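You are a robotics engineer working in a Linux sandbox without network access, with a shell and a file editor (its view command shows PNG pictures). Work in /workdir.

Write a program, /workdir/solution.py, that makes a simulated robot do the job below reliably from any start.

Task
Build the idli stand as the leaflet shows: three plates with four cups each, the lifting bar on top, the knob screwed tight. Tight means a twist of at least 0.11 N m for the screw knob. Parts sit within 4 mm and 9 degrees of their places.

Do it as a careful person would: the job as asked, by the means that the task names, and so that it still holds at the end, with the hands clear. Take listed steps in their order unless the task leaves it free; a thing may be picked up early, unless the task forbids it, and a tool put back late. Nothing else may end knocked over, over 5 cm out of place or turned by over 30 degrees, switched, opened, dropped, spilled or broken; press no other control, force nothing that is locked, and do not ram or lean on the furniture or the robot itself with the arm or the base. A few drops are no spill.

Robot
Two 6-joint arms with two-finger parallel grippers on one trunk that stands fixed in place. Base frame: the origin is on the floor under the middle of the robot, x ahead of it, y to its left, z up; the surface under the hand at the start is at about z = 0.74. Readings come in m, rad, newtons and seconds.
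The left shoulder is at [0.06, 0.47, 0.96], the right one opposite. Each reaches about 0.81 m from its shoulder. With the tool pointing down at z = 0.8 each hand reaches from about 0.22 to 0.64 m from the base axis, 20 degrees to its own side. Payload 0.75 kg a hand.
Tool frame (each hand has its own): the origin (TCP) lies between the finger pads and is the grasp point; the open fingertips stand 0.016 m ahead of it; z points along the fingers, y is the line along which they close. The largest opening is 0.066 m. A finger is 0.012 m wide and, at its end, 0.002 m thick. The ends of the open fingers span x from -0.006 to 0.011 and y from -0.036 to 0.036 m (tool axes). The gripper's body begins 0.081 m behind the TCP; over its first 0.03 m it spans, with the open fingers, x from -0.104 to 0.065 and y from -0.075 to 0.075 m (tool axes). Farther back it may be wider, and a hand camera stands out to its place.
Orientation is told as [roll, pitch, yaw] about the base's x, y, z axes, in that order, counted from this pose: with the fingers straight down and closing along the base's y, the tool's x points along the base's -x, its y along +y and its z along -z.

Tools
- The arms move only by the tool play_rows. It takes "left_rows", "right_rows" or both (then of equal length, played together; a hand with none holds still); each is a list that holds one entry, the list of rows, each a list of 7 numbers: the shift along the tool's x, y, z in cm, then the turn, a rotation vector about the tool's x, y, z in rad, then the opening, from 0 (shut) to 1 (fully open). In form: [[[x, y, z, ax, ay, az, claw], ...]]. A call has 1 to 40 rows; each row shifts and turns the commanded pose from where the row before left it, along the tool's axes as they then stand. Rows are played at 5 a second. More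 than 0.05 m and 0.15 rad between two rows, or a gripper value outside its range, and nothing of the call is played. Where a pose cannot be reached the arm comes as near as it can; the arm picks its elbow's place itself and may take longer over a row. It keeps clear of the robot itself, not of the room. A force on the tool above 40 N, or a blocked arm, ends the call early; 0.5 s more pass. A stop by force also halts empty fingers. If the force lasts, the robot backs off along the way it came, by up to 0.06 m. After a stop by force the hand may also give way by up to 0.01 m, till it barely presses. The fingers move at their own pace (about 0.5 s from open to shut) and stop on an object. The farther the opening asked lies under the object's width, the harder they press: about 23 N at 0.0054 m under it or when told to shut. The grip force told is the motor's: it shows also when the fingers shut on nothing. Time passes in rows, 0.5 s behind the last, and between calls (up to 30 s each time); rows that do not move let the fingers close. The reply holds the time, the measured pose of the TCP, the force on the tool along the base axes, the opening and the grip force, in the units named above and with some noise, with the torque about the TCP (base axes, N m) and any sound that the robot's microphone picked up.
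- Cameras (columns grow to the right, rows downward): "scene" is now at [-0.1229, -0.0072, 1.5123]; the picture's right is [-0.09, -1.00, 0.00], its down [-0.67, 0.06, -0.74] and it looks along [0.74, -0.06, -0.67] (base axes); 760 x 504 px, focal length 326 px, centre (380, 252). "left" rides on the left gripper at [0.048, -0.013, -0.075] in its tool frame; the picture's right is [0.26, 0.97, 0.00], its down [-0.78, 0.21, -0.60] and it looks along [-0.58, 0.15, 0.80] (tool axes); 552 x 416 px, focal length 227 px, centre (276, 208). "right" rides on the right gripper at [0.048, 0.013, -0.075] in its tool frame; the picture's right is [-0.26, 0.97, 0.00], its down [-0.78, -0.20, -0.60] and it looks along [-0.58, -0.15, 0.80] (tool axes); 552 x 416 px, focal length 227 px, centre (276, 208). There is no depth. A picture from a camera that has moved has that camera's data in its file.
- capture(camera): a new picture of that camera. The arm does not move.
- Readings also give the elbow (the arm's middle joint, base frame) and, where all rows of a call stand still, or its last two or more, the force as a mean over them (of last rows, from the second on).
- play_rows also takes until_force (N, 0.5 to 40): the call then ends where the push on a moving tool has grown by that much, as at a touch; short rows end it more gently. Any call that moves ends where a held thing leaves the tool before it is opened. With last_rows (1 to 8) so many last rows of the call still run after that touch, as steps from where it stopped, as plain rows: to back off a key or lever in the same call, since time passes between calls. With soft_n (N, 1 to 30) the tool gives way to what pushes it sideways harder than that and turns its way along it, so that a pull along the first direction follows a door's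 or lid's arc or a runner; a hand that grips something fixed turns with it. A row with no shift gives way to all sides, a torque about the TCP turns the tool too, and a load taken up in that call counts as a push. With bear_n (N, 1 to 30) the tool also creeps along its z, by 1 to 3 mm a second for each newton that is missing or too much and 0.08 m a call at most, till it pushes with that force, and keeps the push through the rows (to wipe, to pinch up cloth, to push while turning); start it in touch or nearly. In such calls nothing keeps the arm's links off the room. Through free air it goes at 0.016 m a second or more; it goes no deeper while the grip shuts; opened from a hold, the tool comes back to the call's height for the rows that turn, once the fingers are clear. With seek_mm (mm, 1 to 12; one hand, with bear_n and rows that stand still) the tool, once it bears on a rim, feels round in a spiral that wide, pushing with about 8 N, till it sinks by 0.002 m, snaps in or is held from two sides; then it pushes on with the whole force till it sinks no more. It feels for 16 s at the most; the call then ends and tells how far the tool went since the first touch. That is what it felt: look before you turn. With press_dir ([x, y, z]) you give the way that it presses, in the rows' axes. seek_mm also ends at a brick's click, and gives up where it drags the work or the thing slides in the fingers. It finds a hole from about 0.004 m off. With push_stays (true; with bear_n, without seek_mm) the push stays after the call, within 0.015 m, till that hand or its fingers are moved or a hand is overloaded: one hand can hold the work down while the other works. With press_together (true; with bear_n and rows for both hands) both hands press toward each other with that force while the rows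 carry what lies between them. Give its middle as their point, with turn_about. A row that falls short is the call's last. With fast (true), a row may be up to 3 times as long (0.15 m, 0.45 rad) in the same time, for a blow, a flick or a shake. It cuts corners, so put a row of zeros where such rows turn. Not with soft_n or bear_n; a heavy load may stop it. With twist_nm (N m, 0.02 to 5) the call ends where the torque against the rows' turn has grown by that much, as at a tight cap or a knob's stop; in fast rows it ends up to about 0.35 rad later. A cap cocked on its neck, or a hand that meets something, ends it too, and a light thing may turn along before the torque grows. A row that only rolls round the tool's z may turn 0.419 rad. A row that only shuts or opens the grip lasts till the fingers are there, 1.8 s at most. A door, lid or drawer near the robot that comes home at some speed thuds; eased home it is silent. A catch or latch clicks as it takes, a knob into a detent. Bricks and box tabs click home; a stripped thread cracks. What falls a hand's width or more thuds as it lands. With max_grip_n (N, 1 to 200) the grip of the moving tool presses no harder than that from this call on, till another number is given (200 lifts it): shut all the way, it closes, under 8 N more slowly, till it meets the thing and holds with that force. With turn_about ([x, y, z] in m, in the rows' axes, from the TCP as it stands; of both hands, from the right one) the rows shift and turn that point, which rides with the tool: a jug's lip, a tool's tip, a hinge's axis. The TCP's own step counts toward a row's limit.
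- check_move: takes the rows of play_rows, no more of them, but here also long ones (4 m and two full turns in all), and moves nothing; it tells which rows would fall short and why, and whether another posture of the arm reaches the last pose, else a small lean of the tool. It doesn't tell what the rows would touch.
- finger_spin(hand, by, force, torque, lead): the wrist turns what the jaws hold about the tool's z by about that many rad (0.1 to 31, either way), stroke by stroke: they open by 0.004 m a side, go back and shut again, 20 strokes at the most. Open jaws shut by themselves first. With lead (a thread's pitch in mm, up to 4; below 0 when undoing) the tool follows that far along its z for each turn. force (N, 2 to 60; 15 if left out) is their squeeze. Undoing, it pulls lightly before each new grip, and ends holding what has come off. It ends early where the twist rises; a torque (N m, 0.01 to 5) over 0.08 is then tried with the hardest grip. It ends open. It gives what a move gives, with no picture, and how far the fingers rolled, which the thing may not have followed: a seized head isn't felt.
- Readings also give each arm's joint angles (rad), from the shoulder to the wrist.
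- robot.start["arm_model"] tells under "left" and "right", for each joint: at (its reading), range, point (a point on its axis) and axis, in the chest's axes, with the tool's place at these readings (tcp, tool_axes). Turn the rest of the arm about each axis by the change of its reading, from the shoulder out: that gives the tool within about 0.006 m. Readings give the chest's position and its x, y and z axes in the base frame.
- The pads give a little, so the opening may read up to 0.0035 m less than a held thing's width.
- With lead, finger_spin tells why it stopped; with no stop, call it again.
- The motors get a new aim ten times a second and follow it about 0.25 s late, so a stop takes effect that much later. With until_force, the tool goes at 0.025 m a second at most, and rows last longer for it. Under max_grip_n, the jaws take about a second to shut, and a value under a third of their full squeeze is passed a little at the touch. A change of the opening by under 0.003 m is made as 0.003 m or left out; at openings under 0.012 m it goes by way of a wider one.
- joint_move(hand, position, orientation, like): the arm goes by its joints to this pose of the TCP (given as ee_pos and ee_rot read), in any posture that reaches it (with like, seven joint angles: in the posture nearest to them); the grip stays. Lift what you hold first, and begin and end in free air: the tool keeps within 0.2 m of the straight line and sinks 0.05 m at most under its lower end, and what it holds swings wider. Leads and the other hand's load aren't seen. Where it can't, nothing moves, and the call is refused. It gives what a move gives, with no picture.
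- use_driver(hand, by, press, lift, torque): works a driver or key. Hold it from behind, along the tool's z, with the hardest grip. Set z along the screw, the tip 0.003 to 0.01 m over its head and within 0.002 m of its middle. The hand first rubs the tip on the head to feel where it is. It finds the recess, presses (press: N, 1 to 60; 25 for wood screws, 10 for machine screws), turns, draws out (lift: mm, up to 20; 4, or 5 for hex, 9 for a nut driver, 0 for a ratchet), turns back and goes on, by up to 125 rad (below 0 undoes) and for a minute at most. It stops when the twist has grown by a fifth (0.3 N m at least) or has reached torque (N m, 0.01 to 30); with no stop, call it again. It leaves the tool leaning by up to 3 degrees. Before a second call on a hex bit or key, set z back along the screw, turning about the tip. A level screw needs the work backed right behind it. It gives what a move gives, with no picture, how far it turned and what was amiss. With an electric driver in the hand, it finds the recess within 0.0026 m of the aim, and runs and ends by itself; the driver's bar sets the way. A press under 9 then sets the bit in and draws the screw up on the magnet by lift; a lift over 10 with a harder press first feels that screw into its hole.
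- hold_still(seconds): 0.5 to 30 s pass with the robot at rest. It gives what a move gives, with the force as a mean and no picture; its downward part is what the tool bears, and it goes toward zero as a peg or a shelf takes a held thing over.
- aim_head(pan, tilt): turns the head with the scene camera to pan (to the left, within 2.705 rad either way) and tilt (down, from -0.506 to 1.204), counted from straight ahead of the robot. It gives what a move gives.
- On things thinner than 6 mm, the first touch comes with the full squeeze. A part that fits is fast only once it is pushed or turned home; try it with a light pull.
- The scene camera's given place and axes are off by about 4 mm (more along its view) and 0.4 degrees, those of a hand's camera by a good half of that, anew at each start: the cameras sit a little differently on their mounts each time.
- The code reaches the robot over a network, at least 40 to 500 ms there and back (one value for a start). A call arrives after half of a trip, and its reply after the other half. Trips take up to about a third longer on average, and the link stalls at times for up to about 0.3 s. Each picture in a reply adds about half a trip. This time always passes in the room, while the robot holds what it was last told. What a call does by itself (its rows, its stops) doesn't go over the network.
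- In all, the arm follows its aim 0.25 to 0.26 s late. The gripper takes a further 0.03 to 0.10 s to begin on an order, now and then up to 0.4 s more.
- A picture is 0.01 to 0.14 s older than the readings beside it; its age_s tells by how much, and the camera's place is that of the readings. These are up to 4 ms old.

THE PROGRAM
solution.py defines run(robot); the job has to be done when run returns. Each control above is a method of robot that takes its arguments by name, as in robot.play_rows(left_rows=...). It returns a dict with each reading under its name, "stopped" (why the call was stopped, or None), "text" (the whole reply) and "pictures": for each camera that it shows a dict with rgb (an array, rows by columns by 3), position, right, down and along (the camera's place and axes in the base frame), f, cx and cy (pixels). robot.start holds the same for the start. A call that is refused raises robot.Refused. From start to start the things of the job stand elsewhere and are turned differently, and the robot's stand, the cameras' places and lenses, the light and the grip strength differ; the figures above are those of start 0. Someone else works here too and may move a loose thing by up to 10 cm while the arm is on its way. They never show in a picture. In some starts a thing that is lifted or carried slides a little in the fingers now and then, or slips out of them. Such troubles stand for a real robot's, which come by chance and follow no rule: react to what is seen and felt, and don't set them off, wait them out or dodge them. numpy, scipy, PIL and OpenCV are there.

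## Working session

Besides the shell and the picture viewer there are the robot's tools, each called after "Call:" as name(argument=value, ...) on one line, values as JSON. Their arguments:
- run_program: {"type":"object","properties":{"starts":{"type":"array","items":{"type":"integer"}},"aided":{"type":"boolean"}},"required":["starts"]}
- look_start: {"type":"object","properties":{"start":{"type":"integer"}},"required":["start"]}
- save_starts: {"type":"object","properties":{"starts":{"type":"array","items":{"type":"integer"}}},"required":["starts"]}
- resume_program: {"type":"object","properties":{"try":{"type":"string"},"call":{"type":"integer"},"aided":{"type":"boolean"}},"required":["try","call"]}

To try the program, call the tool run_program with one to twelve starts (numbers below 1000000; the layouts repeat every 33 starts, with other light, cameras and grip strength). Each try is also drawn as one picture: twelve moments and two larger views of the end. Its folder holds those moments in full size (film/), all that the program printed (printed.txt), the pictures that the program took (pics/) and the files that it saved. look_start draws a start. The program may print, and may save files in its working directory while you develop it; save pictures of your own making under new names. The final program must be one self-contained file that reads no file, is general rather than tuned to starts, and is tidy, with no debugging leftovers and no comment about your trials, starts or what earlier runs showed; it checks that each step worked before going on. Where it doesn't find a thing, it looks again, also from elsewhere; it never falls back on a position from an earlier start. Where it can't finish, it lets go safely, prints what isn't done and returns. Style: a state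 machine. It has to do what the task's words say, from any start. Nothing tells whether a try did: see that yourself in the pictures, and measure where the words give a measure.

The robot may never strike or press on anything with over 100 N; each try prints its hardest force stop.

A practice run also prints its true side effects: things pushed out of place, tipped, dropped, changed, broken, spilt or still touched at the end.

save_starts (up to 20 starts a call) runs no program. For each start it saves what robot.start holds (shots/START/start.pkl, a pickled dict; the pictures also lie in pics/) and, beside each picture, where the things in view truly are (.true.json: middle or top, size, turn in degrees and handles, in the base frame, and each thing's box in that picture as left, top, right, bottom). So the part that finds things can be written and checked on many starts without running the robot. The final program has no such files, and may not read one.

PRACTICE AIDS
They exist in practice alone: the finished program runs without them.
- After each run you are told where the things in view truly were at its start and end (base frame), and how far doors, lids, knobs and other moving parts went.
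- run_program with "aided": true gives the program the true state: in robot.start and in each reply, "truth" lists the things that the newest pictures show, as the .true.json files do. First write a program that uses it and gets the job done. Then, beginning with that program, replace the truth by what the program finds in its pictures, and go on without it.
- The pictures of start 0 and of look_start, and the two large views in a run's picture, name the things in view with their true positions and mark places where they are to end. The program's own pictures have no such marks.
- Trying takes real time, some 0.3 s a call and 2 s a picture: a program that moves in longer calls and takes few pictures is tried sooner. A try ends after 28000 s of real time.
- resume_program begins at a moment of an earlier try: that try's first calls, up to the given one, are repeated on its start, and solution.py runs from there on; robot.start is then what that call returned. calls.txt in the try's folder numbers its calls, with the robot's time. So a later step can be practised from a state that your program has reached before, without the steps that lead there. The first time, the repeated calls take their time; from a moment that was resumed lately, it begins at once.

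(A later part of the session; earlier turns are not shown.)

Call:
run_program(starts=[33,34,36,37,38,39,40,41,42,76,50,53], aided=true)

```text
start 33: the program ran to its end; ended at 1389 s after 511 calls; force stops 0; side effects: none; picture: runs/026_start33/film.png
truly, at the start (base frame, m): idli stand middle [0.528, -0.048, 0.841], turned 83.0 degrees; idli plate middle [0.651, 0.338, 0.774], turned -86.0 degrees; idli cup middle [0.303, -0.21, 0.761], turned 62.0 degrees; idli cup middle [0.367, -0.28, 0.765], turned -90.0 degrees; idli cup middle [0.381, -0.35, 0.765], turned 8.0 degrees; idli cup middle [0.508, -0.191, 0.765], turned -23.0 degrees; idli plate middle [0.573, 0.154, 0.774], turned -79.0 degrees; idli cup middle [0.49, -0.447, 0.756], turned -16.0 degrees; idli cup middle [0.447, -0.362, 0.765], turned -90.0 degrees; idli cup middle [0.47, -0.266, 0.765], turned 169.0 degrees; idli cup middle [0.38, -0.43, 0.756], turned -177.0 degrees; idli plate middle [0.415, 0.38, 0.774], turned -119.0 degrees; idli cup middle [0.527, -0.362, 0.765], turned -90.0 degrees; idli cup middle [0.694, -0.252, 0.756], turned 81.0 degrees; idli cup middle [0.607, -0.28, 0.765], turned -90.0 degrees; idli cup middle [0.749, -0.346, 0.756], turned -20.0 degrees
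truly, at the end (base frame, m): idli stand middle [0.385, -0.045, 0.841], turned 55.0 degrees; idli plate middle [0.385, -0.044, 0.891], turned -122.0 degrees; idli cup middle [0.396, -0.09, 0.768], turned -39.0 degrees; idli cup middle [0.376, 0.003, 0.768], turned -38.0 degrees; idli plate middle [0.385, -0.045, 0.791], turned -122.0 degrees; idli cup middle [0.396, -0.09, 0.868], turned 25.0 degrees; idli cup middle [0.374, 0.003, 0.818], turned 14.0 degrees; idli cup middle [0.34, -0.055, 0.768], turned -165.0 degrees; idli cup middle [0.374, 0.002, 0.868], turned -102.0 degrees; idli plate middle [0.385, -0.045, 0.841], turned 148.0 degrees; idli cup middle [0.339, -0.054, 0.818], turned -48.0 degrees; idli cup middle [0.432, -0.032, 0.868], turned 96.0 degrees; idli cup middle [0.395, -0.09, 0.818], turned -50.0 degrees; idli cup middle [0.339, -0.055, 0.868], turned -7.0 degrees; lifting bar middle [0.385, -0.044, 0.922], turned -123.0 degrees; screw knob middle [0.385, -0.045, 0.941], turned 17.0 degrees
fetch: the right arm was stopped on its way
carry: the left arm was stopped on its way
forced slide at 6
fetch: the stand is not where it was
fetch: the right arm was stopped on its way
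carry: the cup is not held as it was
fetch: the right arm was stopped on its way
The stand is built and the knob is tight.
seated 17 tight True troubles 6 real 1583 cpu 139

start 34: the program ran to its end; ended at 1062 s after 441 calls; force stops 0; side effects: none; picture: runs/026_start34/film.png
truly, at the start (base frame, m): idli stand middle [0.471, 0.005, 0.841], turned -102.0 degrees; idli plate middle [0.578, 0.417, 0.774], turned -139.0 degrees; idli cup middle [0.317, -0.148, 0.765], turned -90.0 degrees; idli cup middle [0.501, -0.24, 0.765], turned 125.0 degrees; idli cup middle [0.317, -0.403, 0.756], turned 10.0 degrees; idli cup middle [0.39, -0.325, 0.765], turned 88.0 degrees; idli plate middle [0.523, 0.204, 0.774], turned -79.0 degrees; idli cup middle [0.397, -0.23, 0.765], turned -90.0 degrees; idli cup middle [0.459, -0.318, 0.765], turned -71.0 degrees; idli cup middle [0.492, -0.141, 0.765], turned -157.0 degrees; idli cup middle [0.4, -0.401, 0.756], turned 132.0 degrees; idli plate middle [0.351, 0.376, 0.774], turned -68.0 degrees; idli cup middle [0.492, -0.4, 0.756], turned 70.0 degrees; idli cup middle [0.614, -0.039, 0.756], turned 146.0 degrees; idli cup middle [0.629, -0.246, 0.756], turned -18.0 degrees; idli cup middle [0.574, -0.38, 0.761], turned -34.0 degrees
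truly, at the end (base frame, m): idli stand middle [0.339, -0.017, 0.841], turned -121.0 degrees; idli plate middle [0.339, -0.017, 0.891], turned 149.0 degrees; idli cup middle [0.294, -0.03, 0.768], turned 155.0 degrees; idli cup middle [0.384, -0.006, 0.868], turned 88.0 degrees; idli plate middle [0.339, -0.017, 0.791], turned -120.0 degrees; idli cup middle [0.353, -0.063, 0.768], turned -68.0 degrees; idli cup middle [0.327, 0.029, 0.868], turned -160.0 degrees; idli plate middle [0.339, -0.017, 0.841], turned -120.0 degrees; idli cup middle [0.35, -0.065, 0.868], turned 96.0 degrees; idli cup middle [0.294, -0.03, 0.818], turned 15.0 degrees; idli cup middle [0.294, -0.029, 0.868], turned 32.0 degrees; lifting bar middle [0.339, -0.017, 0.922], turned -120.0 degrees; screw knob middle [0.339, -0.017, 0.941], turned 169.0 degrees; green chopping board middle [0.437, 0.29, 0.744], turned -90.0 degrees; blue chopping board middle [0.437, -0.23, 0.744], turned -90.0 degrees
fetch: the right arm was stopped on its way
The stand is built and the knob is tight.
seated 17 tight True troubles 1 real 1346 cpu 110

start 36: the program ran to its end; ended at 1172 s after 465 calls; force stops 0; side effects: none; picture: runs/026_start36/film.png
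truly, at the start (base frame, m): idli stand middle [0.461, 0.012, 0.841], turned -14.0 degrees; idli plate middle [0.566, 0.428, 0.774], turned 99.0 degrees; idli cup middle [0.317, -0.148, 0.765], turned -90.0 degrees; idli cup middle [0.289, -0.24, 0.765], turned 96.0 degrees; idli cup middle [0.294, -0.338, 0.765], turned 1.0 degrees; idli cup middle [0.426, -0.397, 0.756], turned 105.0 degrees; idli plate middle [0.523, 0.204, 0.774], turned -79.0 degrees; idli cup middle [0.397, -0.23, 0.765], turned -90.0 degrees; idli cup middle [0.397, -0.312, 0.765], turned -90.0 degrees; idli cup middle [0.499, -0.151, 0.765], turned -23.0 degrees; idli cup middle [0.498, -0.229, 0.765], turned 73.0 degrees; idli plate middle [0.351, 0.376, 0.774], turned -68.0 degrees; idli cup middle [0.507, -0.389, 0.756], turned 23.0 degrees; idli cup middle [0.589, -0.045, 0.756], turned -8.0 degrees; idli cup middle [0.586, -0.212, 0.765], turned -55.0 degrees; idli cup middle [0.598, -0.373, 0.756], turned -68.0 degrees
truly, at the end (base frame, m): idli stand middle [0.354, -0.022, 0.841], turned -33.0 degrees; idli plate middle [0.354, -0.022, 0.891], turned 60.0 degrees; idli cup middle [0.308, -0.036, 0.768], turned 98.0 degrees; idli cup middle [0.403, -0.009, 0.868], turned 76.0 degrees; idli cup middle [0.342, 0.025, 0.868], turned 178.0 degrees; idli plate middle [0.354, -0.023, 0.791], turned -121.0 degrees; idli cup middle [0.366, -0.068, 0.768], turned -76.0 degrees; idli cup middle [0.365, -0.067, 0.818], turned -79.0 degrees; idli cup middle [0.344, 0.024, 0.818], turned 114.0 degrees; idli plate middle [0.354, -0.022, 0.841], turned -121.0 degrees; idli cup middle [0.366, -0.067, 0.868], turned 50.0 degrees; idli cup middle [0.309, -0.033, 0.818], turned -27.0 degrees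; idli cup middle [0.31, -0.034, 0.868], turned -9.0 degrees; lifting bar middle [0.354, -0.022, 0.922], turned -123.0 degrees; screw knob middle [0.354, -0.022, 0.941], turned 65.0 degrees; green chopping board middle [0.437, 0.29, 0.744], turned -90.0 degrees
forced slide at 5
The stand is built and the knob is tight.
seated 17 tight True troubles 0 real 1412 cpu 103

start 37: the program ran to its end; ended at 1190 s after 448 calls; force stops 0; side effects: none; picture: runs/026_start37/film.png
truly, at the start (base frame, m): idli stand middle [0.417, 0.012, 0.841], turned 171.0 degrees; idli plate middle [0.567, 0.402, 0.774], turned 99.0 degrees; idli cup middle [0.308, -0.151, 0.765], turned -89.0 degrees; idli cup middle [0.28, -0.236, 0.765], turned -163.0 degrees; idli cup middle [0.484, -0.23, 0.765], turned -176.0 degrees; idli cup middle [0.388, -0.15, 0.765], turned -89.0 degrees; idli plate middle [0.523, 0.204, 0.774], turned -79.0 degrees; idli cup middle [0.376, -0.313, 0.765], turned 168.0 degrees; idli cup middle [0.469, -0.404, 0.756], turned 79.0 degrees; idli cup middle [0.468, -0.149, 0.765], turned -89.0 degrees; idli cup middle [0.352, -0.407, 0.756], turned -14.0 degrees; idli plate middle [0.351, 0.376, 0.774], turned -68.0 degrees; idli cup middle [0.47, -0.313, 0.765], turned -89.0 degrees; idli cup middle [0.586, -0.144, 0.765], turned 170.0 degrees; idli cup middle [0.615, -0.221, 0.756], turned 102.0 degrees; idli cup middle [0.706, -0.299, 0.756], turned -169.0 degrees
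truly, at the end (base frame, m): idli stand middle [0.332, -0.017, 0.841], turned 148.0 degrees; idli plate middle [0.332, -0.017, 0.891], turned 58.0 degrees; idli cup middle [0.284, -0.032, 0.768], turned 164.0 degrees; idli plate middle [0.332, -0.018, 0.791], turned -119.0 degrees; idli cup middle [0.286, -0.028, 0.868], turned 143.0 degrees; idli cup middle [0.346, -0.062, 0.768], turned -63.0 degrees; idli cup middle [0.321, 0.03, 0.868], turned 59.0 degrees; idli plate middle [0.332, -0.018, 0.841], turned -120.0 degrees; idli cup middle [0.287, -0.03, 0.818], turned -44.0 degrees; idli cup middle [0.38, -0.006, 0.868], turned 131.0 degrees; idli cup middle [0.342, -0.062, 0.868], turned -124.0 degrees; lifting bar middle [0.332, -0.018, 0.922], turned 148.0 degrees; screw knob middle [0.332, -0.017, 0.941], turned 93.0 degrees; green chopping board middle [0.437, 0.29, 0.744], turned -90.0 degrees; blue chopping board middle [0.429, -0.232, 0.744], turned -89.0 degrees
fetch: the cup is not where it was
fetch: the right arm was stopped on its way
carry: the cup is not held as it was
fetch: the right arm was stopped on its way
fetch: the left arm was stopped on its way
The stand is built and the knob is tight.
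seated 17 tight True troubles 5 real 1406 cpu 116

start 38: the program ran to its end; ended at 1072 s after 434 calls; force stops 0; side effects: none; picture: runs/026_start38/film.png
truly, at the start (base frame, m): idli stand middle [0.475, -0.048, 0.841], turned -159.0 degrees; idli plate middle [0.608, 0.359, 0.774], turned -93.0 degrees; idli cup middle [0.337, -0.191, 0.765], turned 12.0 degrees; idli cup middle [0.3, -0.298, 0.761], turned 112.0 degrees; idli cup middle [0.446, -0.455, 0.756], turned 4.0 degrees; idli cup middle [0.447, -0.198, 0.765], turned -90.0 degrees; idli plate middle [0.573, 0.154, 0.774], turned -79.0 degrees; idli cup middle [0.349, -0.389, 0.765], turned 5.0 degrees; idli cup middle [0.447, -0.362, 0.765], turned -90.0 degrees; idli cup middle [0.527, -0.198, 0.765], turned -90.0 degrees; idli cup middle [0.54, -0.306, 0.765], turned -2.0 degrees; idli plate middle [0.401, 0.326, 0.774], turned -68.0 degrees; idli cup middle [0.53, -0.388, 0.765], turned 96.0 degrees; idli cup middle [0.663, -0.103, 0.756], turned 29.0 degrees; idli cup middle [0.643, -0.271, 0.765], turned 1.0 degrees; idli cup middle [0.621, -0.402, 0.765], turned -120.0 degrees
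truly, at the end (base frame, m): idli stand middle [0.388, -0.047, 0.841], turned 144.0 degrees; idli plate middle [0.387, -0.047, 0.891], turned -127.0 degrees; idli cup middle [0.393, -0.093, 0.868], turned -1.0 degrees; idli cup middle [0.38, 0.002, 0.768], turned -69.0 degrees; idli plate middle [0.388, -0.047, 0.791], turned -125.0 degrees; idli cup middle [0.436, -0.039, 0.868], turned 68.0 degrees; idli cup middle [0.396, -0.093, 0.818], turned -62.0 degrees; idli cup middle [0.396, -0.093, 0.768], turned -68.0 degrees; idli cup middle [0.38, 0.001, 0.818], turned 46.0 degrees; idli plate middle [0.388, -0.047, 0.841], turned -126.0 degrees; idli cup middle [0.381, 0.002, 0.868], turned 163.0 degrees; idli cup middle [0.341, -0.056, 0.768], turned 11.0 degrees; idli cup middle [0.342, -0.055, 0.818], turned 23.0 degrees; idli cup middle [0.341, -0.053, 0.868], turned -68.0 degrees; lifting bar middle [0.388, -0.047, 0.922], turned -38.0 degrees; screw knob middle [0.388, -0.047, 0.941], turned -38.0 degrees
The stand is built and the knob is tight.
seated 17 tight True troubles 0 real 1377 cpu 110

start 39: the program ran to its end; ended at 1134 s after 465 calls; force stops 0; side effects: none; picture: runs/026_start39/film.png
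truly, at the start (base frame, m): idli stand middle [0.577, -0.035, 0.841], turned 7.0 degrees; idli plate middle [0.656, 0.416, 0.773], turned 6.0 degrees; idli cup middle [0.386, -0.204, 0.765], turned 161.0 degrees; idli cup middle [0.393, -0.283, 0.765], turned -75.0 degrees; idli cup middle [0.378, -0.439, 0.756], turned -33.0 degrees; idli cup middle [0.497, -0.198, 0.765], turned -90.0 degrees; idli plate middle [0.623, 0.154, 0.774], turned -79.0 degrees; idli cup middle [0.512, -0.335, 0.765], turned 5.0 degrees; idli cup middle [0.501, -0.448, 0.756], turned 121.0 degrees; idli cup middle [0.586, -0.452, 0.756], turned -164.0 degrees; idli cup middle [0.574, -0.244, 0.765], turned -147.0 degrees; idli plate middle [0.461, 0.354, 0.774], turned 169.0 degrees; idli cup middle [0.577, -0.362, 0.765], turned -90.0 degrees; idli cup middle [0.613, -0.161, 0.765], turned -15.0 degrees; idli cup middle [0.757, -0.299, 0.756], turned -155.0 degrees; idli cup middle [0.669, -0.358, 0.765], turned -117.0 degrees
truly, at the end (base frame, m): idli stand middle [0.406, -0.062, 0.841], turned -41.0 degrees; idli plate middle [0.406, -0.062, 0.891], turned -35.0 degrees; idli cup middle [0.412, -0.108, 0.768], turned -60.0 degrees; idli cup middle [0.36, -0.067, 0.818], turned 31.0 degrees; idli plate middle [0.406, -0.062, 0.791], turned -128.0 degrees; idli cup middle [0.402, -0.014, 0.818], turned 53.0 degrees; idli cup middle [0.399, -0.014, 0.868], turned -171.0 degrees; idli cup middle [0.36, -0.07, 0.868], turned -108.0 degrees; idli plate middle [0.406, -0.062, 0.841], turned 140.0 degrees; idli cup middle [0.41, -0.108, 0.818], turned -58.0 degrees; idli cup middle [0.359, -0.069, 0.768], turned -25.0 degrees; idli cup middle [0.414, -0.108, 0.868], turned -100.0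 degrees; idli cup middle [0.452, -0.054, 0.868], turned -79.0 degrees; lifting bar middle [0.406, -0.062, 0.922], turned -40.0 degrees; screw knob middle [0.406, -0.062, 0.941], turned -58.0 degrees
forced slide at 10
fetch: the stand is not where it was
carry: the plate is not held as it was
carry: the plate is not held as it was
carry: the left arm was stopped on its way
The stand is built and the knob is tight.
seated 17 tight True troubles 4 real 1455 cpu 148

start 40: the program ran to its end; ended at 1159 s after 447 calls; force stops 0; side effects: none; picture: runs/026_start40/film.png
truly, at the start (base frame, m): idli stand middle [0.409, -0.086, 0.841], turned -81.0 degrees; idli plate middle [0.575, 0.294, 0.774], turned -178.0 degrees; idli cup middle [0.316, -0.263, 0.765], turned -91.0 degrees; idli cup middle [0.453, -0.49, 0.756], turned -50.0 degrees; idli cup middle [0.295, -0.462, 0.765], turned -16.0 degrees; idli cup middle [0.396, -0.264, 0.765], turned -91.0 degrees; idli plate middle [0.526, 0.099, 0.774], turned -81.0 degrees; idli cup middle [0.395, -0.346, 0.765], turned -91.0 degrees; idli cup middle [0.394, -0.428, 0.765], turned -91.0 degrees; idli cup middle [0.486, -0.258, 0.765], turned -89.0 degrees; idli cup middle [0.294, -0.348, 0.765], turned 152.0 degrees; idli plate middle [0.361, 0.277, 0.774], turned -70.0 degrees; idli cup middle [0.477, -0.367, 0.765], turned -141.0 degrees; idli cup middle [0.59, -0.135, 0.756], turned 109.0 degrees; idli cup middle [0.565, -0.331, 0.765], turned 34.0 degrees; idli cup middle [0.56, -0.5, 0.756], turned -63.0 degrees
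truly, at the end (base frame, m): idli stand middle [0.349, -0.093, 0.841], turned -41.0 degrees; idli plate middle [0.349, -0.093, 0.891], turned 139.0 degrees; idli cup middle [0.344, -0.044, 0.768], turned -37.0 degrees; idli cup middle [0.303, -0.097, 0.868], turned 15.0 degrees; idli cup middle [0.399, -0.089, 0.868], turned 75.0 degrees; idli plate middle [0.35, -0.093, 0.791], turned -127.0 degrees; idli cup middle [0.346, -0.045, 0.868], turned -25.0 degrees; idli cup middle [0.355, -0.139, 0.768], turned -72.0 degrees; idli cup middle [0.344, -0.047, 0.818], turned -168.0 degrees; idli plate middle [0.35, -0.093, 0.841], turned -128.0 degrees; idli cup middle [0.356, -0.14, 0.818], turned -107.0 degrees; idli cup middle [0.303, -0.1, 0.768], turned 91.0 degrees; idli cup middle [0.304, -0.098, 0.818], turned 71.0 degrees; idli cup middle [0.355, -0.141, 0.868], turned -7.0 degrees; lifting bar middle [0.35, -0.093, 0.922], turned 136.0 degrees; screw knob middle [0.349, -0.093, 0.941], turned -79.0 degrees
fetch: the cup is not where it was
fetch: the right arm was stopped on its way
carry: the cup is not held as it was
fetch: the right arm was stopped on its way
The stand is built and the knob is tight.
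seated 17 tight True troubles 4 real 1420 cpu 117

start 41: the program ran to its end; ended at 1124 s after 406 calls; force stops 0; side effects: none; picture: runs/026_start41/film.png
truly, at the start (base frame, m): idli stand middle [0.432, 0.006, 0.841], turned -92.0 degrees; idli plate middle [0.529, 0.362, 0.774], turned -95.0 degrees; idli cup middle [0.462, -0.305, 0.765], turned -5.0 degrees; idli cup middle [0.317, -0.23, 0.765], turned -90.0 degrees; idli cup middle [0.294, -0.321, 0.765], turned 33.0 degrees; idli cup middle [0.397, -0.148, 0.765], turned -90.0 degrees; idli plate middle [0.515, 0.19, 0.774], turned -84.0 degrees; idli cup middle [0.397, -0.23, 0.765], turned -90.0 degrees; idli cup middle [0.397, -0.312, 0.765], turned -90.0 degrees; idli cup middle [0.477, -0.148, 0.765], turned -90.0 degrees; idli cup middle [0.477, -0.23, 0.765], turned -90.0 degrees; idli plate middle [0.358, 0.376, 0.774], turned -73.0 degrees; idli cup middle [0.345, -0.407, 0.756], turned 149.0 degrees; idli cup middle [0.565, -0.055, 0.756], turned -145.0 degrees; idli cup middle [0.57, -0.25, 0.765], turned 139.0 degrees; idli cup middle [0.571, -0.391, 0.756], turned -6.0 degrees
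truly, at the end (base frame, m): idli stand middle [0.321, -0.004, 0.841], turned -117.0 degrees; idli plate middle [0.321, -0.004, 0.891], turned -114.0 degrees; idli cup middle [0.363, 0.013, 0.868], turned 55.0 degrees; idli cup middle [0.275, -0.019, 0.818], turned 85.0 degrees; idli plate middle [0.32, -0.004, 0.791], turned -116.0 degrees; idli cup middle [0.274, -0.02, 0.768], turned -106.0 degrees; idli cup middle [0.305, 0.041, 0.768], turned -69.0 degrees; idli cup middle [0.307, 0.041, 0.818], turned -40.0 degrees; idli plate middle [0.321, -0.004, 0.841], turned -117.0 degrees; idli cup middle [0.339, -0.047, 0.868], turned 170.0 degrees; idli cup middle [0.303, 0.043, 0.868], turned 175.0 degrees; idli cup middle [0.277, -0.021, 0.868], turned 57.0 degrees; lifting bar middle [0.321, -0.004, 0.922], turned -118.0 degrees; screw knob middle [0.321, -0.004, 0.941], turned 40.0 degrees; green chopping board middle [0.437, 0.283, 0.744], turned -95.0 degrees; blue chopping board middle [0.437, -0.23, 0.744], turned -90.0 degrees
The stand is built and the knob is tight.
seated 17 tight True troubles 0 real 1376 cpu 107

start 42: the program ran to its end; ended at 1813 s after 700 calls; force stops 4, the hardest at 51 N; side effects: none; picture: runs/026_start42/film.png
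truly, at the start (base frame, m): idli stand middle [0.521, -0.046, 0.841], turned 86.0 degrees; idli plate middle [0.637, 0.381, 0.774], turned 160.0 degrees; idli cup middle [0.447, -0.321, 0.765], turned -39.0 degrees; idli cup middle [0.302, -0.193, 0.761], turned -99.0 degrees; idli cup middle [0.367, -0.362, 0.765], turned -90.0 degrees; idli cup middle [0.449, -0.216, 0.765], turned 132.0 degrees; idli plate middle [0.581, 0.147, 0.774], turned -79.0 degrees; idli cup middle [0.339, -0.446, 0.756], turned -44.0 degrees; idli cup middle [0.523, -0.446, 0.756], turned -180.0 degrees; idli cup middle [0.555, -0.195, 0.765], turned 175.0 degrees; idli cup middle [0.534, -0.287, 0.765], turned -105.0 degrees; idli plate middle [0.409, 0.319, 0.774], turned -68.0 degrees; idli cup middle [0.303, -0.29, 0.761], turned -14.0 degrees; idli cup middle [0.635, -0.199, 0.765], turned -11.0 degrees; idli cup middle [0.607, -0.28, 0.765], turned -90.0 degrees; idli cup middle [0.671, -0.445, 0.756], turned 100.0 degrees
truly, at the end (base frame, m): idli stand middle [0.37, -0.041, 0.841], turned 50.0 degrees; idli plate middle [0.37, -0.041, 0.891], turned 144.0 degrees; idli cup middle [0.325, -0.049, 0.768], turned -136.0 degrees; idli cup middle [0.324, -0.049, 0.818], turned -43.0 degrees; idli cup middle [0.377, -0.087, 0.768], turned 176.0 degrees; idli plate middle [0.37, -0.041, 0.791], turned -125.0 degrees; idli cup middle [0.362, 0.006, 0.868], turned 41.0 degrees; idli cup middle [0.379, -0.087, 0.868], turned -139.0 degrees; idli cup middle [0.362, 0.007, 0.818], turned -62.0 degrees; idli plate middle [0.37, -0.041, 0.841], turned -124.0 degrees; idli cup middle [0.38, -0.088, 0.818], turned 32.0 degrees; idli cup middle [0.418, -0.032, 0.868], turned -52.0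 degrees; idli cup middle [0.324, -0.048, 0.868], turned 161.0 degrees; lifting bar middle [0.37, -0.04, 0.922], turned -129.0 degrees; screw knob middle [0.37, -0.041, 0.941], turned -45.0 degrees; blue chopping board middle [0.487, -0.28, 0.744], turned -90.0 degrees
forced slide at 3
carry: the right arm finds no free way
carry: the right arm finds no free way
lower: the cup sticks 12 mm over its seat
lower: the cup sticks 9 mm over its seat
lower: the right arm was stopped on its way
set_down: the right arm was stopped on its way
set_down: the right arm was stopped on its way
lower: the right arm cannot reach
carry: the right arm finds no free way
carry: the right arm finds no free way
lower: the cup sticks 15 mm over its seat
lower: the cup sticks 17 mm over its seat
set_down: the right arm was stopped on its way
fetch: the cup has shifted
fetch: the fingers have closed to 0 mm on the cup
The stand is built and the knob is tight.
seated 17 tight True troubles 15 real 2218 cpu 330

start 76: the program ran to its end; ended at 1672 s after 648 calls; force stops 0; side effects: idli knob on the floor; picture: runs/026_start76/film.png
truly, at the start (base frame, m): idli stand middle [0.532, -0.032, 0.841], turned -89.0 degrees; idli plate middle [0.645, 0.387, 0.774], turned -68.0 degrees; idli cup middle [0.377, -0.21, 0.765], turned 177.0 degrees; idli cup middle [0.367, -0.28, 0.765], turned -90.0 degrees; idli cup middle [0.45, -0.353, 0.765], turned 27.0 degrees; idli cup middle [0.447, -0.198, 0.765], turned -90.0 degrees; idli plate middle [0.607, 0.178, 0.774], turned 77.0 degrees; idli cup middle [0.543, -0.252, 0.765], turned 33.0 degrees; idli cup middle [0.349, -0.446, 0.756], turned -108.0 degrees; idli cup middle [0.337, -0.356, 0.765], turned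 77.0 degrees; idli cup middle [0.525, -0.446, 0.756], turned -145.0 degrees; idli plate middle [0.437, 0.403, 0.774], turned -84.0 degrees; idli cup middle [0.439, -0.456, 0.756], turned -98.0 degrees; idli cup middle [0.607, -0.164, 0.765], turned 114.0 degrees; idli cup middle [0.671, -0.286, 0.756], turned -127.0 degrees; idli cup middle [0.731, -0.384, 0.756], turned -143.0 degrees
truly, at the end (base frame, m): idli stand middle [0.388, -0.059, 0.841], turned -128.0 degrees; idli plate middle [0.388, -0.059, 0.891], turned -125.0 degrees; idli cup middle [0.379, -0.011, 0.768], turned -154.0 degrees; idli cup middle [0.398, -0.104, 0.768], turned -81.0 degrees; idli cup middle [0.38, -0.011, 0.818], turned 84.0 degrees; idli plate middle [0.388, -0.059, 0.791], turned 57.0 degrees; idli cup middle [0.343, -0.067, 0.868], turned 3.0 degrees; idli cup middle [0.398, -0.105, 0.818], turned 88.0 degrees; idli cup middle [0.38, -0.012, 0.868], turned -118.0 degrees; idli plate middle [0.389, -0.059, 0.841], turned -124.0 degrees; idli cup middle [0.435, -0.049, 0.868], turned -14.0 degrees; idli cup middle [0.342, -0.067, 0.768], turned 112.0 degrees; idli cup middle [0.341, -0.069, 0.818], turned -100.0 degrees; idli cup middle [0.397, -0.106, 0.868], turned -101.0 degrees; lifting bar middle [0.388, -0.059, 0.922], turned 147.0 degrees; blue chopping board middle [0.487, -0.28, 0.744], turned -90.0 degrees
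fetch: the cup has shifted
fetch: the cup is not where it was
fetch: the right arm was stopped on its way
fetch: the knob is not where it was
fetch: the knob is not where it was
carry: the left arm finds no free way
carry: the left arm finds no free way
fetch: the knob is not where it was
thread: the left arm cannot reach
carry: the left arm finds no free way
fetch: the knob is not where it was
thread: the left arm cannot reach
verify: the knob does not sit right
verify: the knob does not sit right
Not done: step 9 (knob), screwing the knob tight
seated 16 tight False troubles 14 real 1724 cpu 281

start 50: the program ran to its end; ended at 1409 s after 513 calls; force stops 0; side effects: none; picture: runs/026_start50/film.png
truly, at the start (base frame, m): idli stand middle [0.432, 0.011, 0.841], turned -105.0 degrees; idli plate middle [0.599, 0.392, 0.774], turned 6.0 degrees; idli cup middle [0.317, -0.148, 0.765], turned -90.0 degrees; idli cup middle [0.37, -0.226, 0.765], turned -90.0 degrees; idli cup middle [0.317, -0.312, 0.765], turned -90.0 degrees; idli cup middle [0.397, -0.148, 0.765], turned -90.0 degrees; idli plate middle [0.527, 0.2, 0.774], turned -80.0 degrees; idli cup middle [0.409, -0.402, 0.756], turned -87.0 degrees; idli cup middle [0.301, -0.401, 0.756], turned -171.0 degrees; idli cup middle [0.285, -0.22, 0.765], turned -72.0 degrees; idli cup middle [0.477, -0.23, 0.765], turned -90.0 degrees; idli plate middle [0.36, 0.377, 0.774], turned -69.0 degrees; idli cup middle [0.417, -0.316, 0.765], turned -99.0 degrees; idli cup middle [0.615, -0.13, 0.761], turned -70.0 degrees; idli cup middle [0.621, -0.216, 0.756], turned 137.0 degrees; idli cup middle [0.597, -0.374, 0.76], turned 133.0 degrees
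truly, at the end (base frame, m): idli stand middle [0.338, -0.011, 0.841], turned -123.0 degrees; idli plate middle [0.338, -0.011, 0.891], turned -34.0 degrees; idli cup middle [0.294, -0.024, 0.768], turned -76.0 degrees; idli cup middle [0.329, 0.036, 0.868], turned -94.0 degrees; idli plate middle [0.338, -0.011, 0.791], turned -120.0 degrees; idli cup middle [0.386, -0.003, 0.868], turned -1.0 degrees; idli cup middle [0.292, -0.026, 0.818], turned -112.0 degrees; idli cup middle [0.351, -0.057, 0.768], turned -70.0 degrees; idli plate middle [0.338, -0.012, 0.841], turned -120.0 degrees; idli cup middle [0.346, -0.058, 0.868], turned 67.0 degrees; idli cup middle [0.292, -0.021, 0.868], turned -161.0 degrees; lifting bar middle [0.338, -0.012, 0.922], turned -122.0 degrees; screw knob middle [0.338, -0.011, 0.941], turned 96.0 degrees; green chopping board middle [0.443, 0.288, 0.744], turned -91.0 degrees; blue chopping board middle [0.437, -0.23, 0.744], turned -90.0 degrees
fetch: the cup is not where it was
The stand is built and the knob is tight.
seated 17 tight True troubles 1 real 1652 cpu 210

start 53: the program ran to its end; ended at 1293 s after 469 calls; force stops 0; side effects: none; picture: runs/026_start53/film.png
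truly, at the start (base frame, m): idli stand middle [0.455, 0.006, 0.841], turned -87.0 degrees; idli plate middle [0.587, 0.398, 0.774], turned 101.0 degrees; idli cup middle [0.333, -0.152, 0.765], turned -177.0 degrees; idli cup middle [0.317, -0.23, 0.765], turned -90.0 degrees; idli cup middle [0.317, -0.312, 0.765], turned -90.0 degrees; idli cup middle [0.397, -0.148, 0.765], turned -90.0 degrees; idli plate middle [0.54, 0.194, 0.774], turned -82.0 degrees; idli cup middle [0.397, -0.23, 0.765], turned -90.0 degrees; idli cup middle [0.298, -0.408, 0.756], turned 115.0 degrees; idli cup middle [0.411, -0.408, 0.756], turned -39.0 degrees; idli cup middle [0.461, -0.225, 0.765], turned 92.0 degrees; idli plate middle [0.391, 0.42, 0.774], turned -178.0 degrees; idli cup middle [0.439, -0.301, 0.765], turned 39.0 degrees; idli cup middle [0.613, -0.156, 0.76], turned -123.0 degrees; idli cup middle [0.557, -0.23, 0.765], turned -90.0 degrees; idli cup middle [0.614, -0.356, 0.76], turned -32.0 degrees
truly, at the end (base frame, m): idli stand middle [0.339, -0.01, 0.841], turned -139.0 degrees; idli plate middle [0.339, -0.011, 0.891], turned 41.0 degrees; idli cup middle [0.293, -0.006, 0.768], turned -81.0 degrees; idli cup middle [0.293, -0.001, 0.818], turned -59.0 degrees; idli plate middle [0.339, -0.01, 0.791], turned -140.0 degrees; idli cup middle [0.335, -0.056, 0.768], turned -98.0 degrees; idli cup middle [0.388, -0.015, 0.868], turned 172.0 degrees; idli cup middle [0.289, -0.007, 0.868], turned 13.0 degrees; idli plate middle [0.339, -0.01, 0.841], turned 125.0 degrees; idli cup middle [0.343, 0.039, 0.868], turned -80.0 degrees; idli cup middle [0.334, -0.058, 0.868], turned 15.0 degrees; lifting bar middle [0.339, -0.01, 0.922], turned -139.0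 degrees; screw knob middle [0.339, -0.01, 0.941], turned 10.0 degrees; green chopping board middle [0.458, 0.284, 0.744], turned -93.0 degrees; blue chopping board middle [0.437, -0.23, 0.744], turned -90.0 degrees
The stand is built and the knob is tight.
seated 17 tight True troubles 0 real 1562 cpu 135
```

```bash
cd /workdir; grep -v "choose -> search\|search -> choose\|choose -> examine\|recover -> choose" runs/026_start76/log.txt | awk '/K5 at/{f=1} f' | grep -v "move . 0.035" | cut -c1-150 | head -130
```

```text
 369    954 choose -> fetch cpu 3.8 K5 at [0.419 0.173 0.765] tilt 96 left lean 80 worth 2.5 seat None
 371    964    look l k5?:23/3.6 C13:57
 371    964 fetch RAISED Trouble('the knob is not where it was')
 373    968       move l 0.008 miss [-0.3 -0.7 -2.7] [ 0.   0.2 -0.1] F [-7.3  6.1 -2.5]
 375    971    look l C6:61 K5:55/3.3
 375    971 examine -> choose cpu 0.4 
 375    971 choose -> fetch cpu 5.2 K5 at [0.419 0.174 0.766] tilt 102 left lean 95 worth 2.4 seat None
 377    983    look l k5?:35/5.9
 377    983 fetch RAISED Trouble('the knob is not where it was')
 379    988       move l 0.008 miss [ 0.5 -0.6  1.7] [-0.  -0.2  0.2] F [-1.2  2.  -2.6]
 381    994    look l C6:58 K5:66/4.2
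 381    994 examine -> choose cpu 0.3 
 381    994 choose -> fetch cpu 4.9 K5 at [0.419 0.173 0.767] tilt 106 left lean 110 worth 1.0 seat None
 383   1002    look l K5:62/4.4 C10:63/1.3 C13:55/1.7
 384   1005       move l 0.008 miss [ 0.  -0.8  0.3] [ 0.2  0.1 -0.2] F [-4.2  2.9  1.9]
 386   1010       move l 0.012 miss [0.5 0.8 1.5] [-0.1  0.2  0. ] F [ 2.1 -2.1 -2.7]
 386   1010 fetch -> carry cpu 0.4 gap 31.2 F [ 2.1 -2.1 -2.7]
 387   1010    look l K5:62/5.3
 387   1010 carry RAISED Trouble('the left arm finds no free way')
 387   1010 recover -> carry cpu 0.0 
 388   1010    look l K5:66/1.3
 388   1010 carry RAISED Trouble('the left arm finds no free way')
 388   1010 recover -> carry cpu 0.1 
 389   1010    look l K5:63
 390   1014       move l 0.022 miss [ 0.6 -1.2 -0.1] [ 0.1 -0.2 -0.1] F [ 4.  -4.9 -2.1]
 391   1014    look l K5:65 C10:66 c13?:40
 391   1014 carry -> set_down cpu 0.8 gap 31.2 F [ 4.  -4.9 -2.1]
 392   1017       move l 0.007 miss [-0.2  0.3 -0.3] [-0.  -0.3 -0. ] F [ 0.7 -0.8  2.1]
 392   1017 set_down -> let_go cpu 0.0 
 394   1021       move l 0.008 miss [-0.2  0.9 -0.2] [-0.   0.1  0.2] F [-0.2  1.3 -2.4]
 395   1021    look l K5:65/5.4 c14?:48 C8:61/2.0 C6:54/3.1 C10:58 c13?:39
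 395   1021 let_go -> choose cpu 0.5 
 395   1021 choose -> fetch cpu 6.0 K5 at [0.382 0.216 0.772] tilt 122 left lean 95 worth 1.3 seat None
 397   1036    look l k5?:21/2.1
 397   1036 fetch RAISED Trouble('the knob is not where it was')
 399   1041       move l 0.008 miss [-1.2  0.2 -1.6] [ 0.1  0.1 -0.1] F [-7.3  7.3 -1.5]
 401   1048    look l P3:65 B4:73/1.2 c14?:45 c8?:35/1.9 C7:69 C15:66 c6?:26 c11?:38 c16?:44/1.5 k5?:4/14.4 C10:50 C17:61
 401   1048 examine -> choose cpu 1.5 
 401   1048 choose -> fetch cpu 0.1 K5 at [0.373 0.199 0.766] tilt 97 left lean 50 worth 3.1 seat 16
 403   1054    look l K5:33/2.6
 404   1058       move l 0.008 miss [-0.1 -0.8 -0.9] [ 0.4 -0.2  0. ] F [ 1.7 -0.5  1.3]
 406   1063       move l 0.012 miss [-1.2  0.4 -1.9] [0.2 0.4 0.3] F [ 4.9 -3.2 -1.6]
 406   1063 fetch -> carry cpu 0.4 gap 31.2 F [ 4.9 -3.2 -1.6]
 407   1063    look l K5:51/7.9
 408   1072       move l 0.022 miss [ 1.8  0.6 -1. ] [-0.1  0.2  0.1] F [ 1.6 -2.2  2. ]
 409   1072    look l B4:55/1.8 K5:56/3.5 C14:72 C7:58/1.6 C11:76 C17:74
 409   1072 carry -> thread cpu 1.4 gap 31.2 F [ 1.6 -2.2  2. ]
 410   1075       move l 0.005 miss [ 0.1  0.8 -0.4] [0.1 0.2 0.1] F [-6.2  9.5 -2.1]
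 411   1076       move l 0.004 miss [-0.4  0.6  4.2] [0. 0. 0.] F [-0.8  3.  -2.4]
 412   1078       move l 0.004 miss [ 0.2 -0.7 -0.8] [-0.1 -0.   0. ] F [ 5.4 -8.6  1.2]
 413   1080       move l 0.004 miss [ 0.3 -1.1 11.3] [-1.2 -0.8 -0. ] F [ 6.3 -9.7  7.4]
 413   1080 thread RAISED Trouble('the left arm cannot reach')
 414   1081       move l 0.007 miss [ 0.1 -0.1  0.2] [ 0.1  0.  -0. ] F [-5.5  9.3 -3.4]
 414   1081 recover -> carry cpu 0.0 
 415   1081    look l B4:55 K5:60/4.3 C14:68 C7:58 C11:70 C17:63
 415   1081 carry RAISED Trouble('the left arm finds no free way')
 415   1081 recover -> carry cpu 0.1 
 416   1081    look l B4:54 K5:59 C14:68 C7:61 C11:70 C17:67
 417   1089       move l 0.022 miss [-1.8  2.2 -2.5] [-0.   0.1  0.2] F [ 0.5 -0.8  1.6]
 418   1089    look l K5:50
 418   1089 carry -> set_down cpu 1.1 gap 31.2 F [ 0.5 -0.8  1.6]
 419   1092       move l 0.007 miss [ 1.1 -1.4  1. ] [-0.3 -0.3 -0. ] F [-3.3  3.3  1.4]
 419   1092 set_down -> let_go cpu 0.0 
 421   1097       move l 0.008 miss [-0.4  0.   1.1] [ 0.2 -0.  -0.1] F [ 0.7 -0.5 -2.3]
 422   1097    look l K5:69/8.1
 422   1097 let_go -> choose cpu 0.3 
 422   1097 choose -> fetch cpu 0.2 K5 at [0.41  0.203 0.749] tilt 0 left lean 30 worth 3.7 seat 16
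 424   1104    look l p3?:74/1.4 B4:64/2.8 k5?:34/4.0 c14?:44 c8?:46 c6?:39/3.4 c7?:29/5.1 c15?:35/1.9 c16?:30
 424   1104 fetch RAISED Trouble('the knob is not where it was')
 426   1108       move l 0.008 miss [ 0.4  0.4 -0.6] [-0.1 -0.1  0.1] F [-0.1 -0.4 -2.8]
 428   1114    look l K5:62/1.3
 428   1114 examine -> choose cpu 0.2 
 428   1114 choose -> fetch cpu 0.2 K5 at [0.41  0.203 0.749] tilt 0 left lean 30 worth 3.7 seat 16
 430   1120    look l K5:46/3.7
 431   1124       move l 0.008 miss [-0.8  0.8 -1.3] [-0.1  0.1 -0.3] F [ 0.6 -1.4  1.4]
 433   1128       move l 0.012 miss [ 0.8 -0.4 -0.2] [-0.2 -0.1 -0.2] F [-1.   0.9 -2.7]
 433   1128 fetch -> carry cpu 0.3 gap 34.1 F [-1.   0.9 -2.7]
 434   1128    look l K5:33
 435   1136       move l 0.022 miss [-1.   1.3 -0.5] [0.2 0.3 0. ] F [  5.4 -10.    2.1]
 436   1136    look l B4:47/1.5 k5?:34/4.0 C7:76/1.5 C14:65 C17:73/1.4 C11:68
 437   1136    look l B4:50/1.8 K5:46/15.7 C7:79 C14:63/1.3 C17:76 C11:69
 437   1136 carry -> thread cpu 2.0 gap 34.1 F [  5.4 -10.    2.1]
 437   1136 thread RAISED Trouble('the left arm cannot reach')
 438   1140       move l 0.007 miss [-2.8  1.2 -6. ] [ 0.5  0.7 -0.4] F [-2.   3.2 -2.6]
 438   1140 recover -> carry cpu 0.0 
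 439   1140    look l B4:54/1.4 K5:45 C7:80/1.6 C14:67/1.8 C17:74 C11:68
 440   1146       move l 0.022 miss [ 0.2  0.8 -1.1] [-0.   0.4  0.2] F [ 4.5 -7.8  1.2]
 441   1146    look l B4:90 K5:36 C17:68 C11:58 c7?:48 C14:75
 441   1146 carry -> thread cpu 1.1 gap 34.1 F [ 4.5 -7.8  1.2]
 442   1148       move l 0.005 miss [-0.1 -0.  -0. ] [-0.3  0.4  0.2] F [  6.3 -10.1   1. ]
 443   1149       move l 0.004 miss [-0.6  0.7 -2.4] [ 0.2  0.1 -0.1] F [ 3.2 -5.6  1.5]
 444   1151       move l 0.004 miss [-0.2  1.6 -3.1] [ 0.5  0.1 -0.1] F [-4.2  8.4 -3.2]
 445   1152       move l 0.004 miss [-0.5  0.5 -0.9] [ 0.2  0.  -0.1] F [-6.7  8.6 -3. ]
 446   1154       move l 0.004 miss [-0.8 -0.8  3.2] [-0.1  0.3  0.1] F [ 5.6 -9.7  1.7]
 446   1154 thread -> let_go cpu 0.0 gap 34.1 F [ 5.6 -9.7  1.7]
 448   1158       move l 0.008 miss [1.3 0.7 2.1] [-0.4 -0.1  0.1] F [ 1.2 -0.9 -1.3]
 448   1158 let_go -> verify cpu 0.0 
 449   1158    look l P3:86/1.3 B4:91 C7:53/1.8 C17:67/1.9 C14:50 C11:77 k5?:13/2.2
 451   1164    look l B4:67/2.4 c14?:40/2.5 C17:69/1.3 C11:67 k5?:7/7.0
 451   1164 verify RAISED Trouble('the knob does not sit right')
 453   1169       move l 0.008 miss [0.6 0.3 1.5] [0.1 0.1 0. ] F [ 0.1  0.4 -3.3]
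 456   1176    look r P3:87 B4:64/1.4 C7:74/1.6 C17:75 c14?:45 C11:53
 458   1183    look r P3:78 B4:59 C17:81/1.3 C7:77 C11:72 c14?:23
 461   1194    look l P3:77 B4:71/1.6 c14?:45 C7:58/1.3 C11:60 C17:61
 464   1204    look r B4:74 C7:72/1.7 C17:77/2.3 C14:65/3.2 C11:73 K5:58/2.4
 464   1204 examine -> choose cpu 0.6 
 464   1204 choose -> fetch cpu 1.1 K5 at [ 0.375 -0.014  0.881] tilt 20 left lean 45 worth 2.4 seat 16
 467   1214    look l P3:76/1.5 B4:63/1.6 C14:60/1.3 C11:56 C7:56 c17?:35 K5:52/5.3
 468   1218       move l 0.008 miss [ 0.4 -0.6  1.5] [-0.1  0.1  0. ] F [-3.1  3.3  1. ]
 470   1223       move l 0.012 miss [-2.3 -1.8  0.7] [-0.3  0.4 -0.4] F [-0.9  0.1 -3.5]
 470   1223 fetch -> carry cpu 0.7 gap 32.3 F [-0.9  0.1 -3.5]
 471   1223    look l B4:75 k5?:36/8.3 C14:50/1.6 C7:66/1.3 C17:53
 472   1223    look l B4:73 K5:41/8.8 C14:56/1.9 C7:72 C17:58
 473   1228       move l 0.022 miss [-0.4  0.8 -1.1] [-0.3  0.3  0.1] F [-4.8  5.7 -2. ]
 474   1228    look l K5:43/1.3 C14:77/1.2 c17?:45
 474   1228 carry -> thread cpu 1.3 gap 32.3 F [-4.8  5.7 -2. ]
 475   1230       move l 0.005 miss [-0.4  0.7  1.9] [-0.2  0.1 -0.3] F [ 4.8 -5.7 -0.7]
 476   1231       move l 0.004 miss [-0.4  0.7 -3.1] [0.2 0.1 0.4] F [ 1.3 -0.5  2.1]
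 477   1232       move l 0.004 miss [-0.8  0.2 -3. ] [0.3 0.2 0. ] F [-7.   7.  -1.3]
 478   1234       move l 0.004 miss [-1.3 -0.4  3.9] [-0.4  0.1 -0.1] F [-0.9  1.1 -2.5]
 479   1235       move l 0.004 miss [-0.2 -0.5  0. ] [-0.2  0.   0. ] F [-4.4  5.3 -0.4]
 480   1237       move l 0.004 miss [-0.9 -0.3  0.2] [-0.2  0.3 -0. ] F [ 1.8 -2.2  3.8]
 480   1237 thread -> let_go cpu 0.1 gap 32.3 F [ 1.8 -2.2  3.8]
 482   1242       move l 0.008 miss [ 0.7 -0.4 -0.5] [ 0.4 -0.1 -0.1] F [ 0.2 -0.4 -2.7]
 482   1242 let_go -> verify cpu 0.0 
 483   1242    look l B4:70/2.2 C14:64 C11:58 C7:70 C17:51 k5?:-0/15.1
 485   1248    look l B4:66/1.6 C14:70/2.6 C17:69 C11:69 k5?:18/11.2
 485   1248 verify RAISED Trouble('the knob does not sit right')
 487   1252       move l 0.008 miss [0.8 0.9 2.7] [-0.3 -0.1 -0.1] F [-0.7  1.2 -2.5]
 490   1260    look r P3:88 B4:68/1.2 C7:71/1.4 C17:76 C14:58 c11?:45
```

```bash
cd /workdir && ls && wc -l src/*.py
```

```text
dev
pics
runs
shots
solution.py
src
start0
tmp
   192 src/a_base.py
   163 src/b_shapes.py
   216 src/c_vision.py
   178 src/d_estimate.py
   216 src/e_room.py
   333 src/f_arm.py
   254 src/g_plan.py
   557 src/h_job.py
  2109 total
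```

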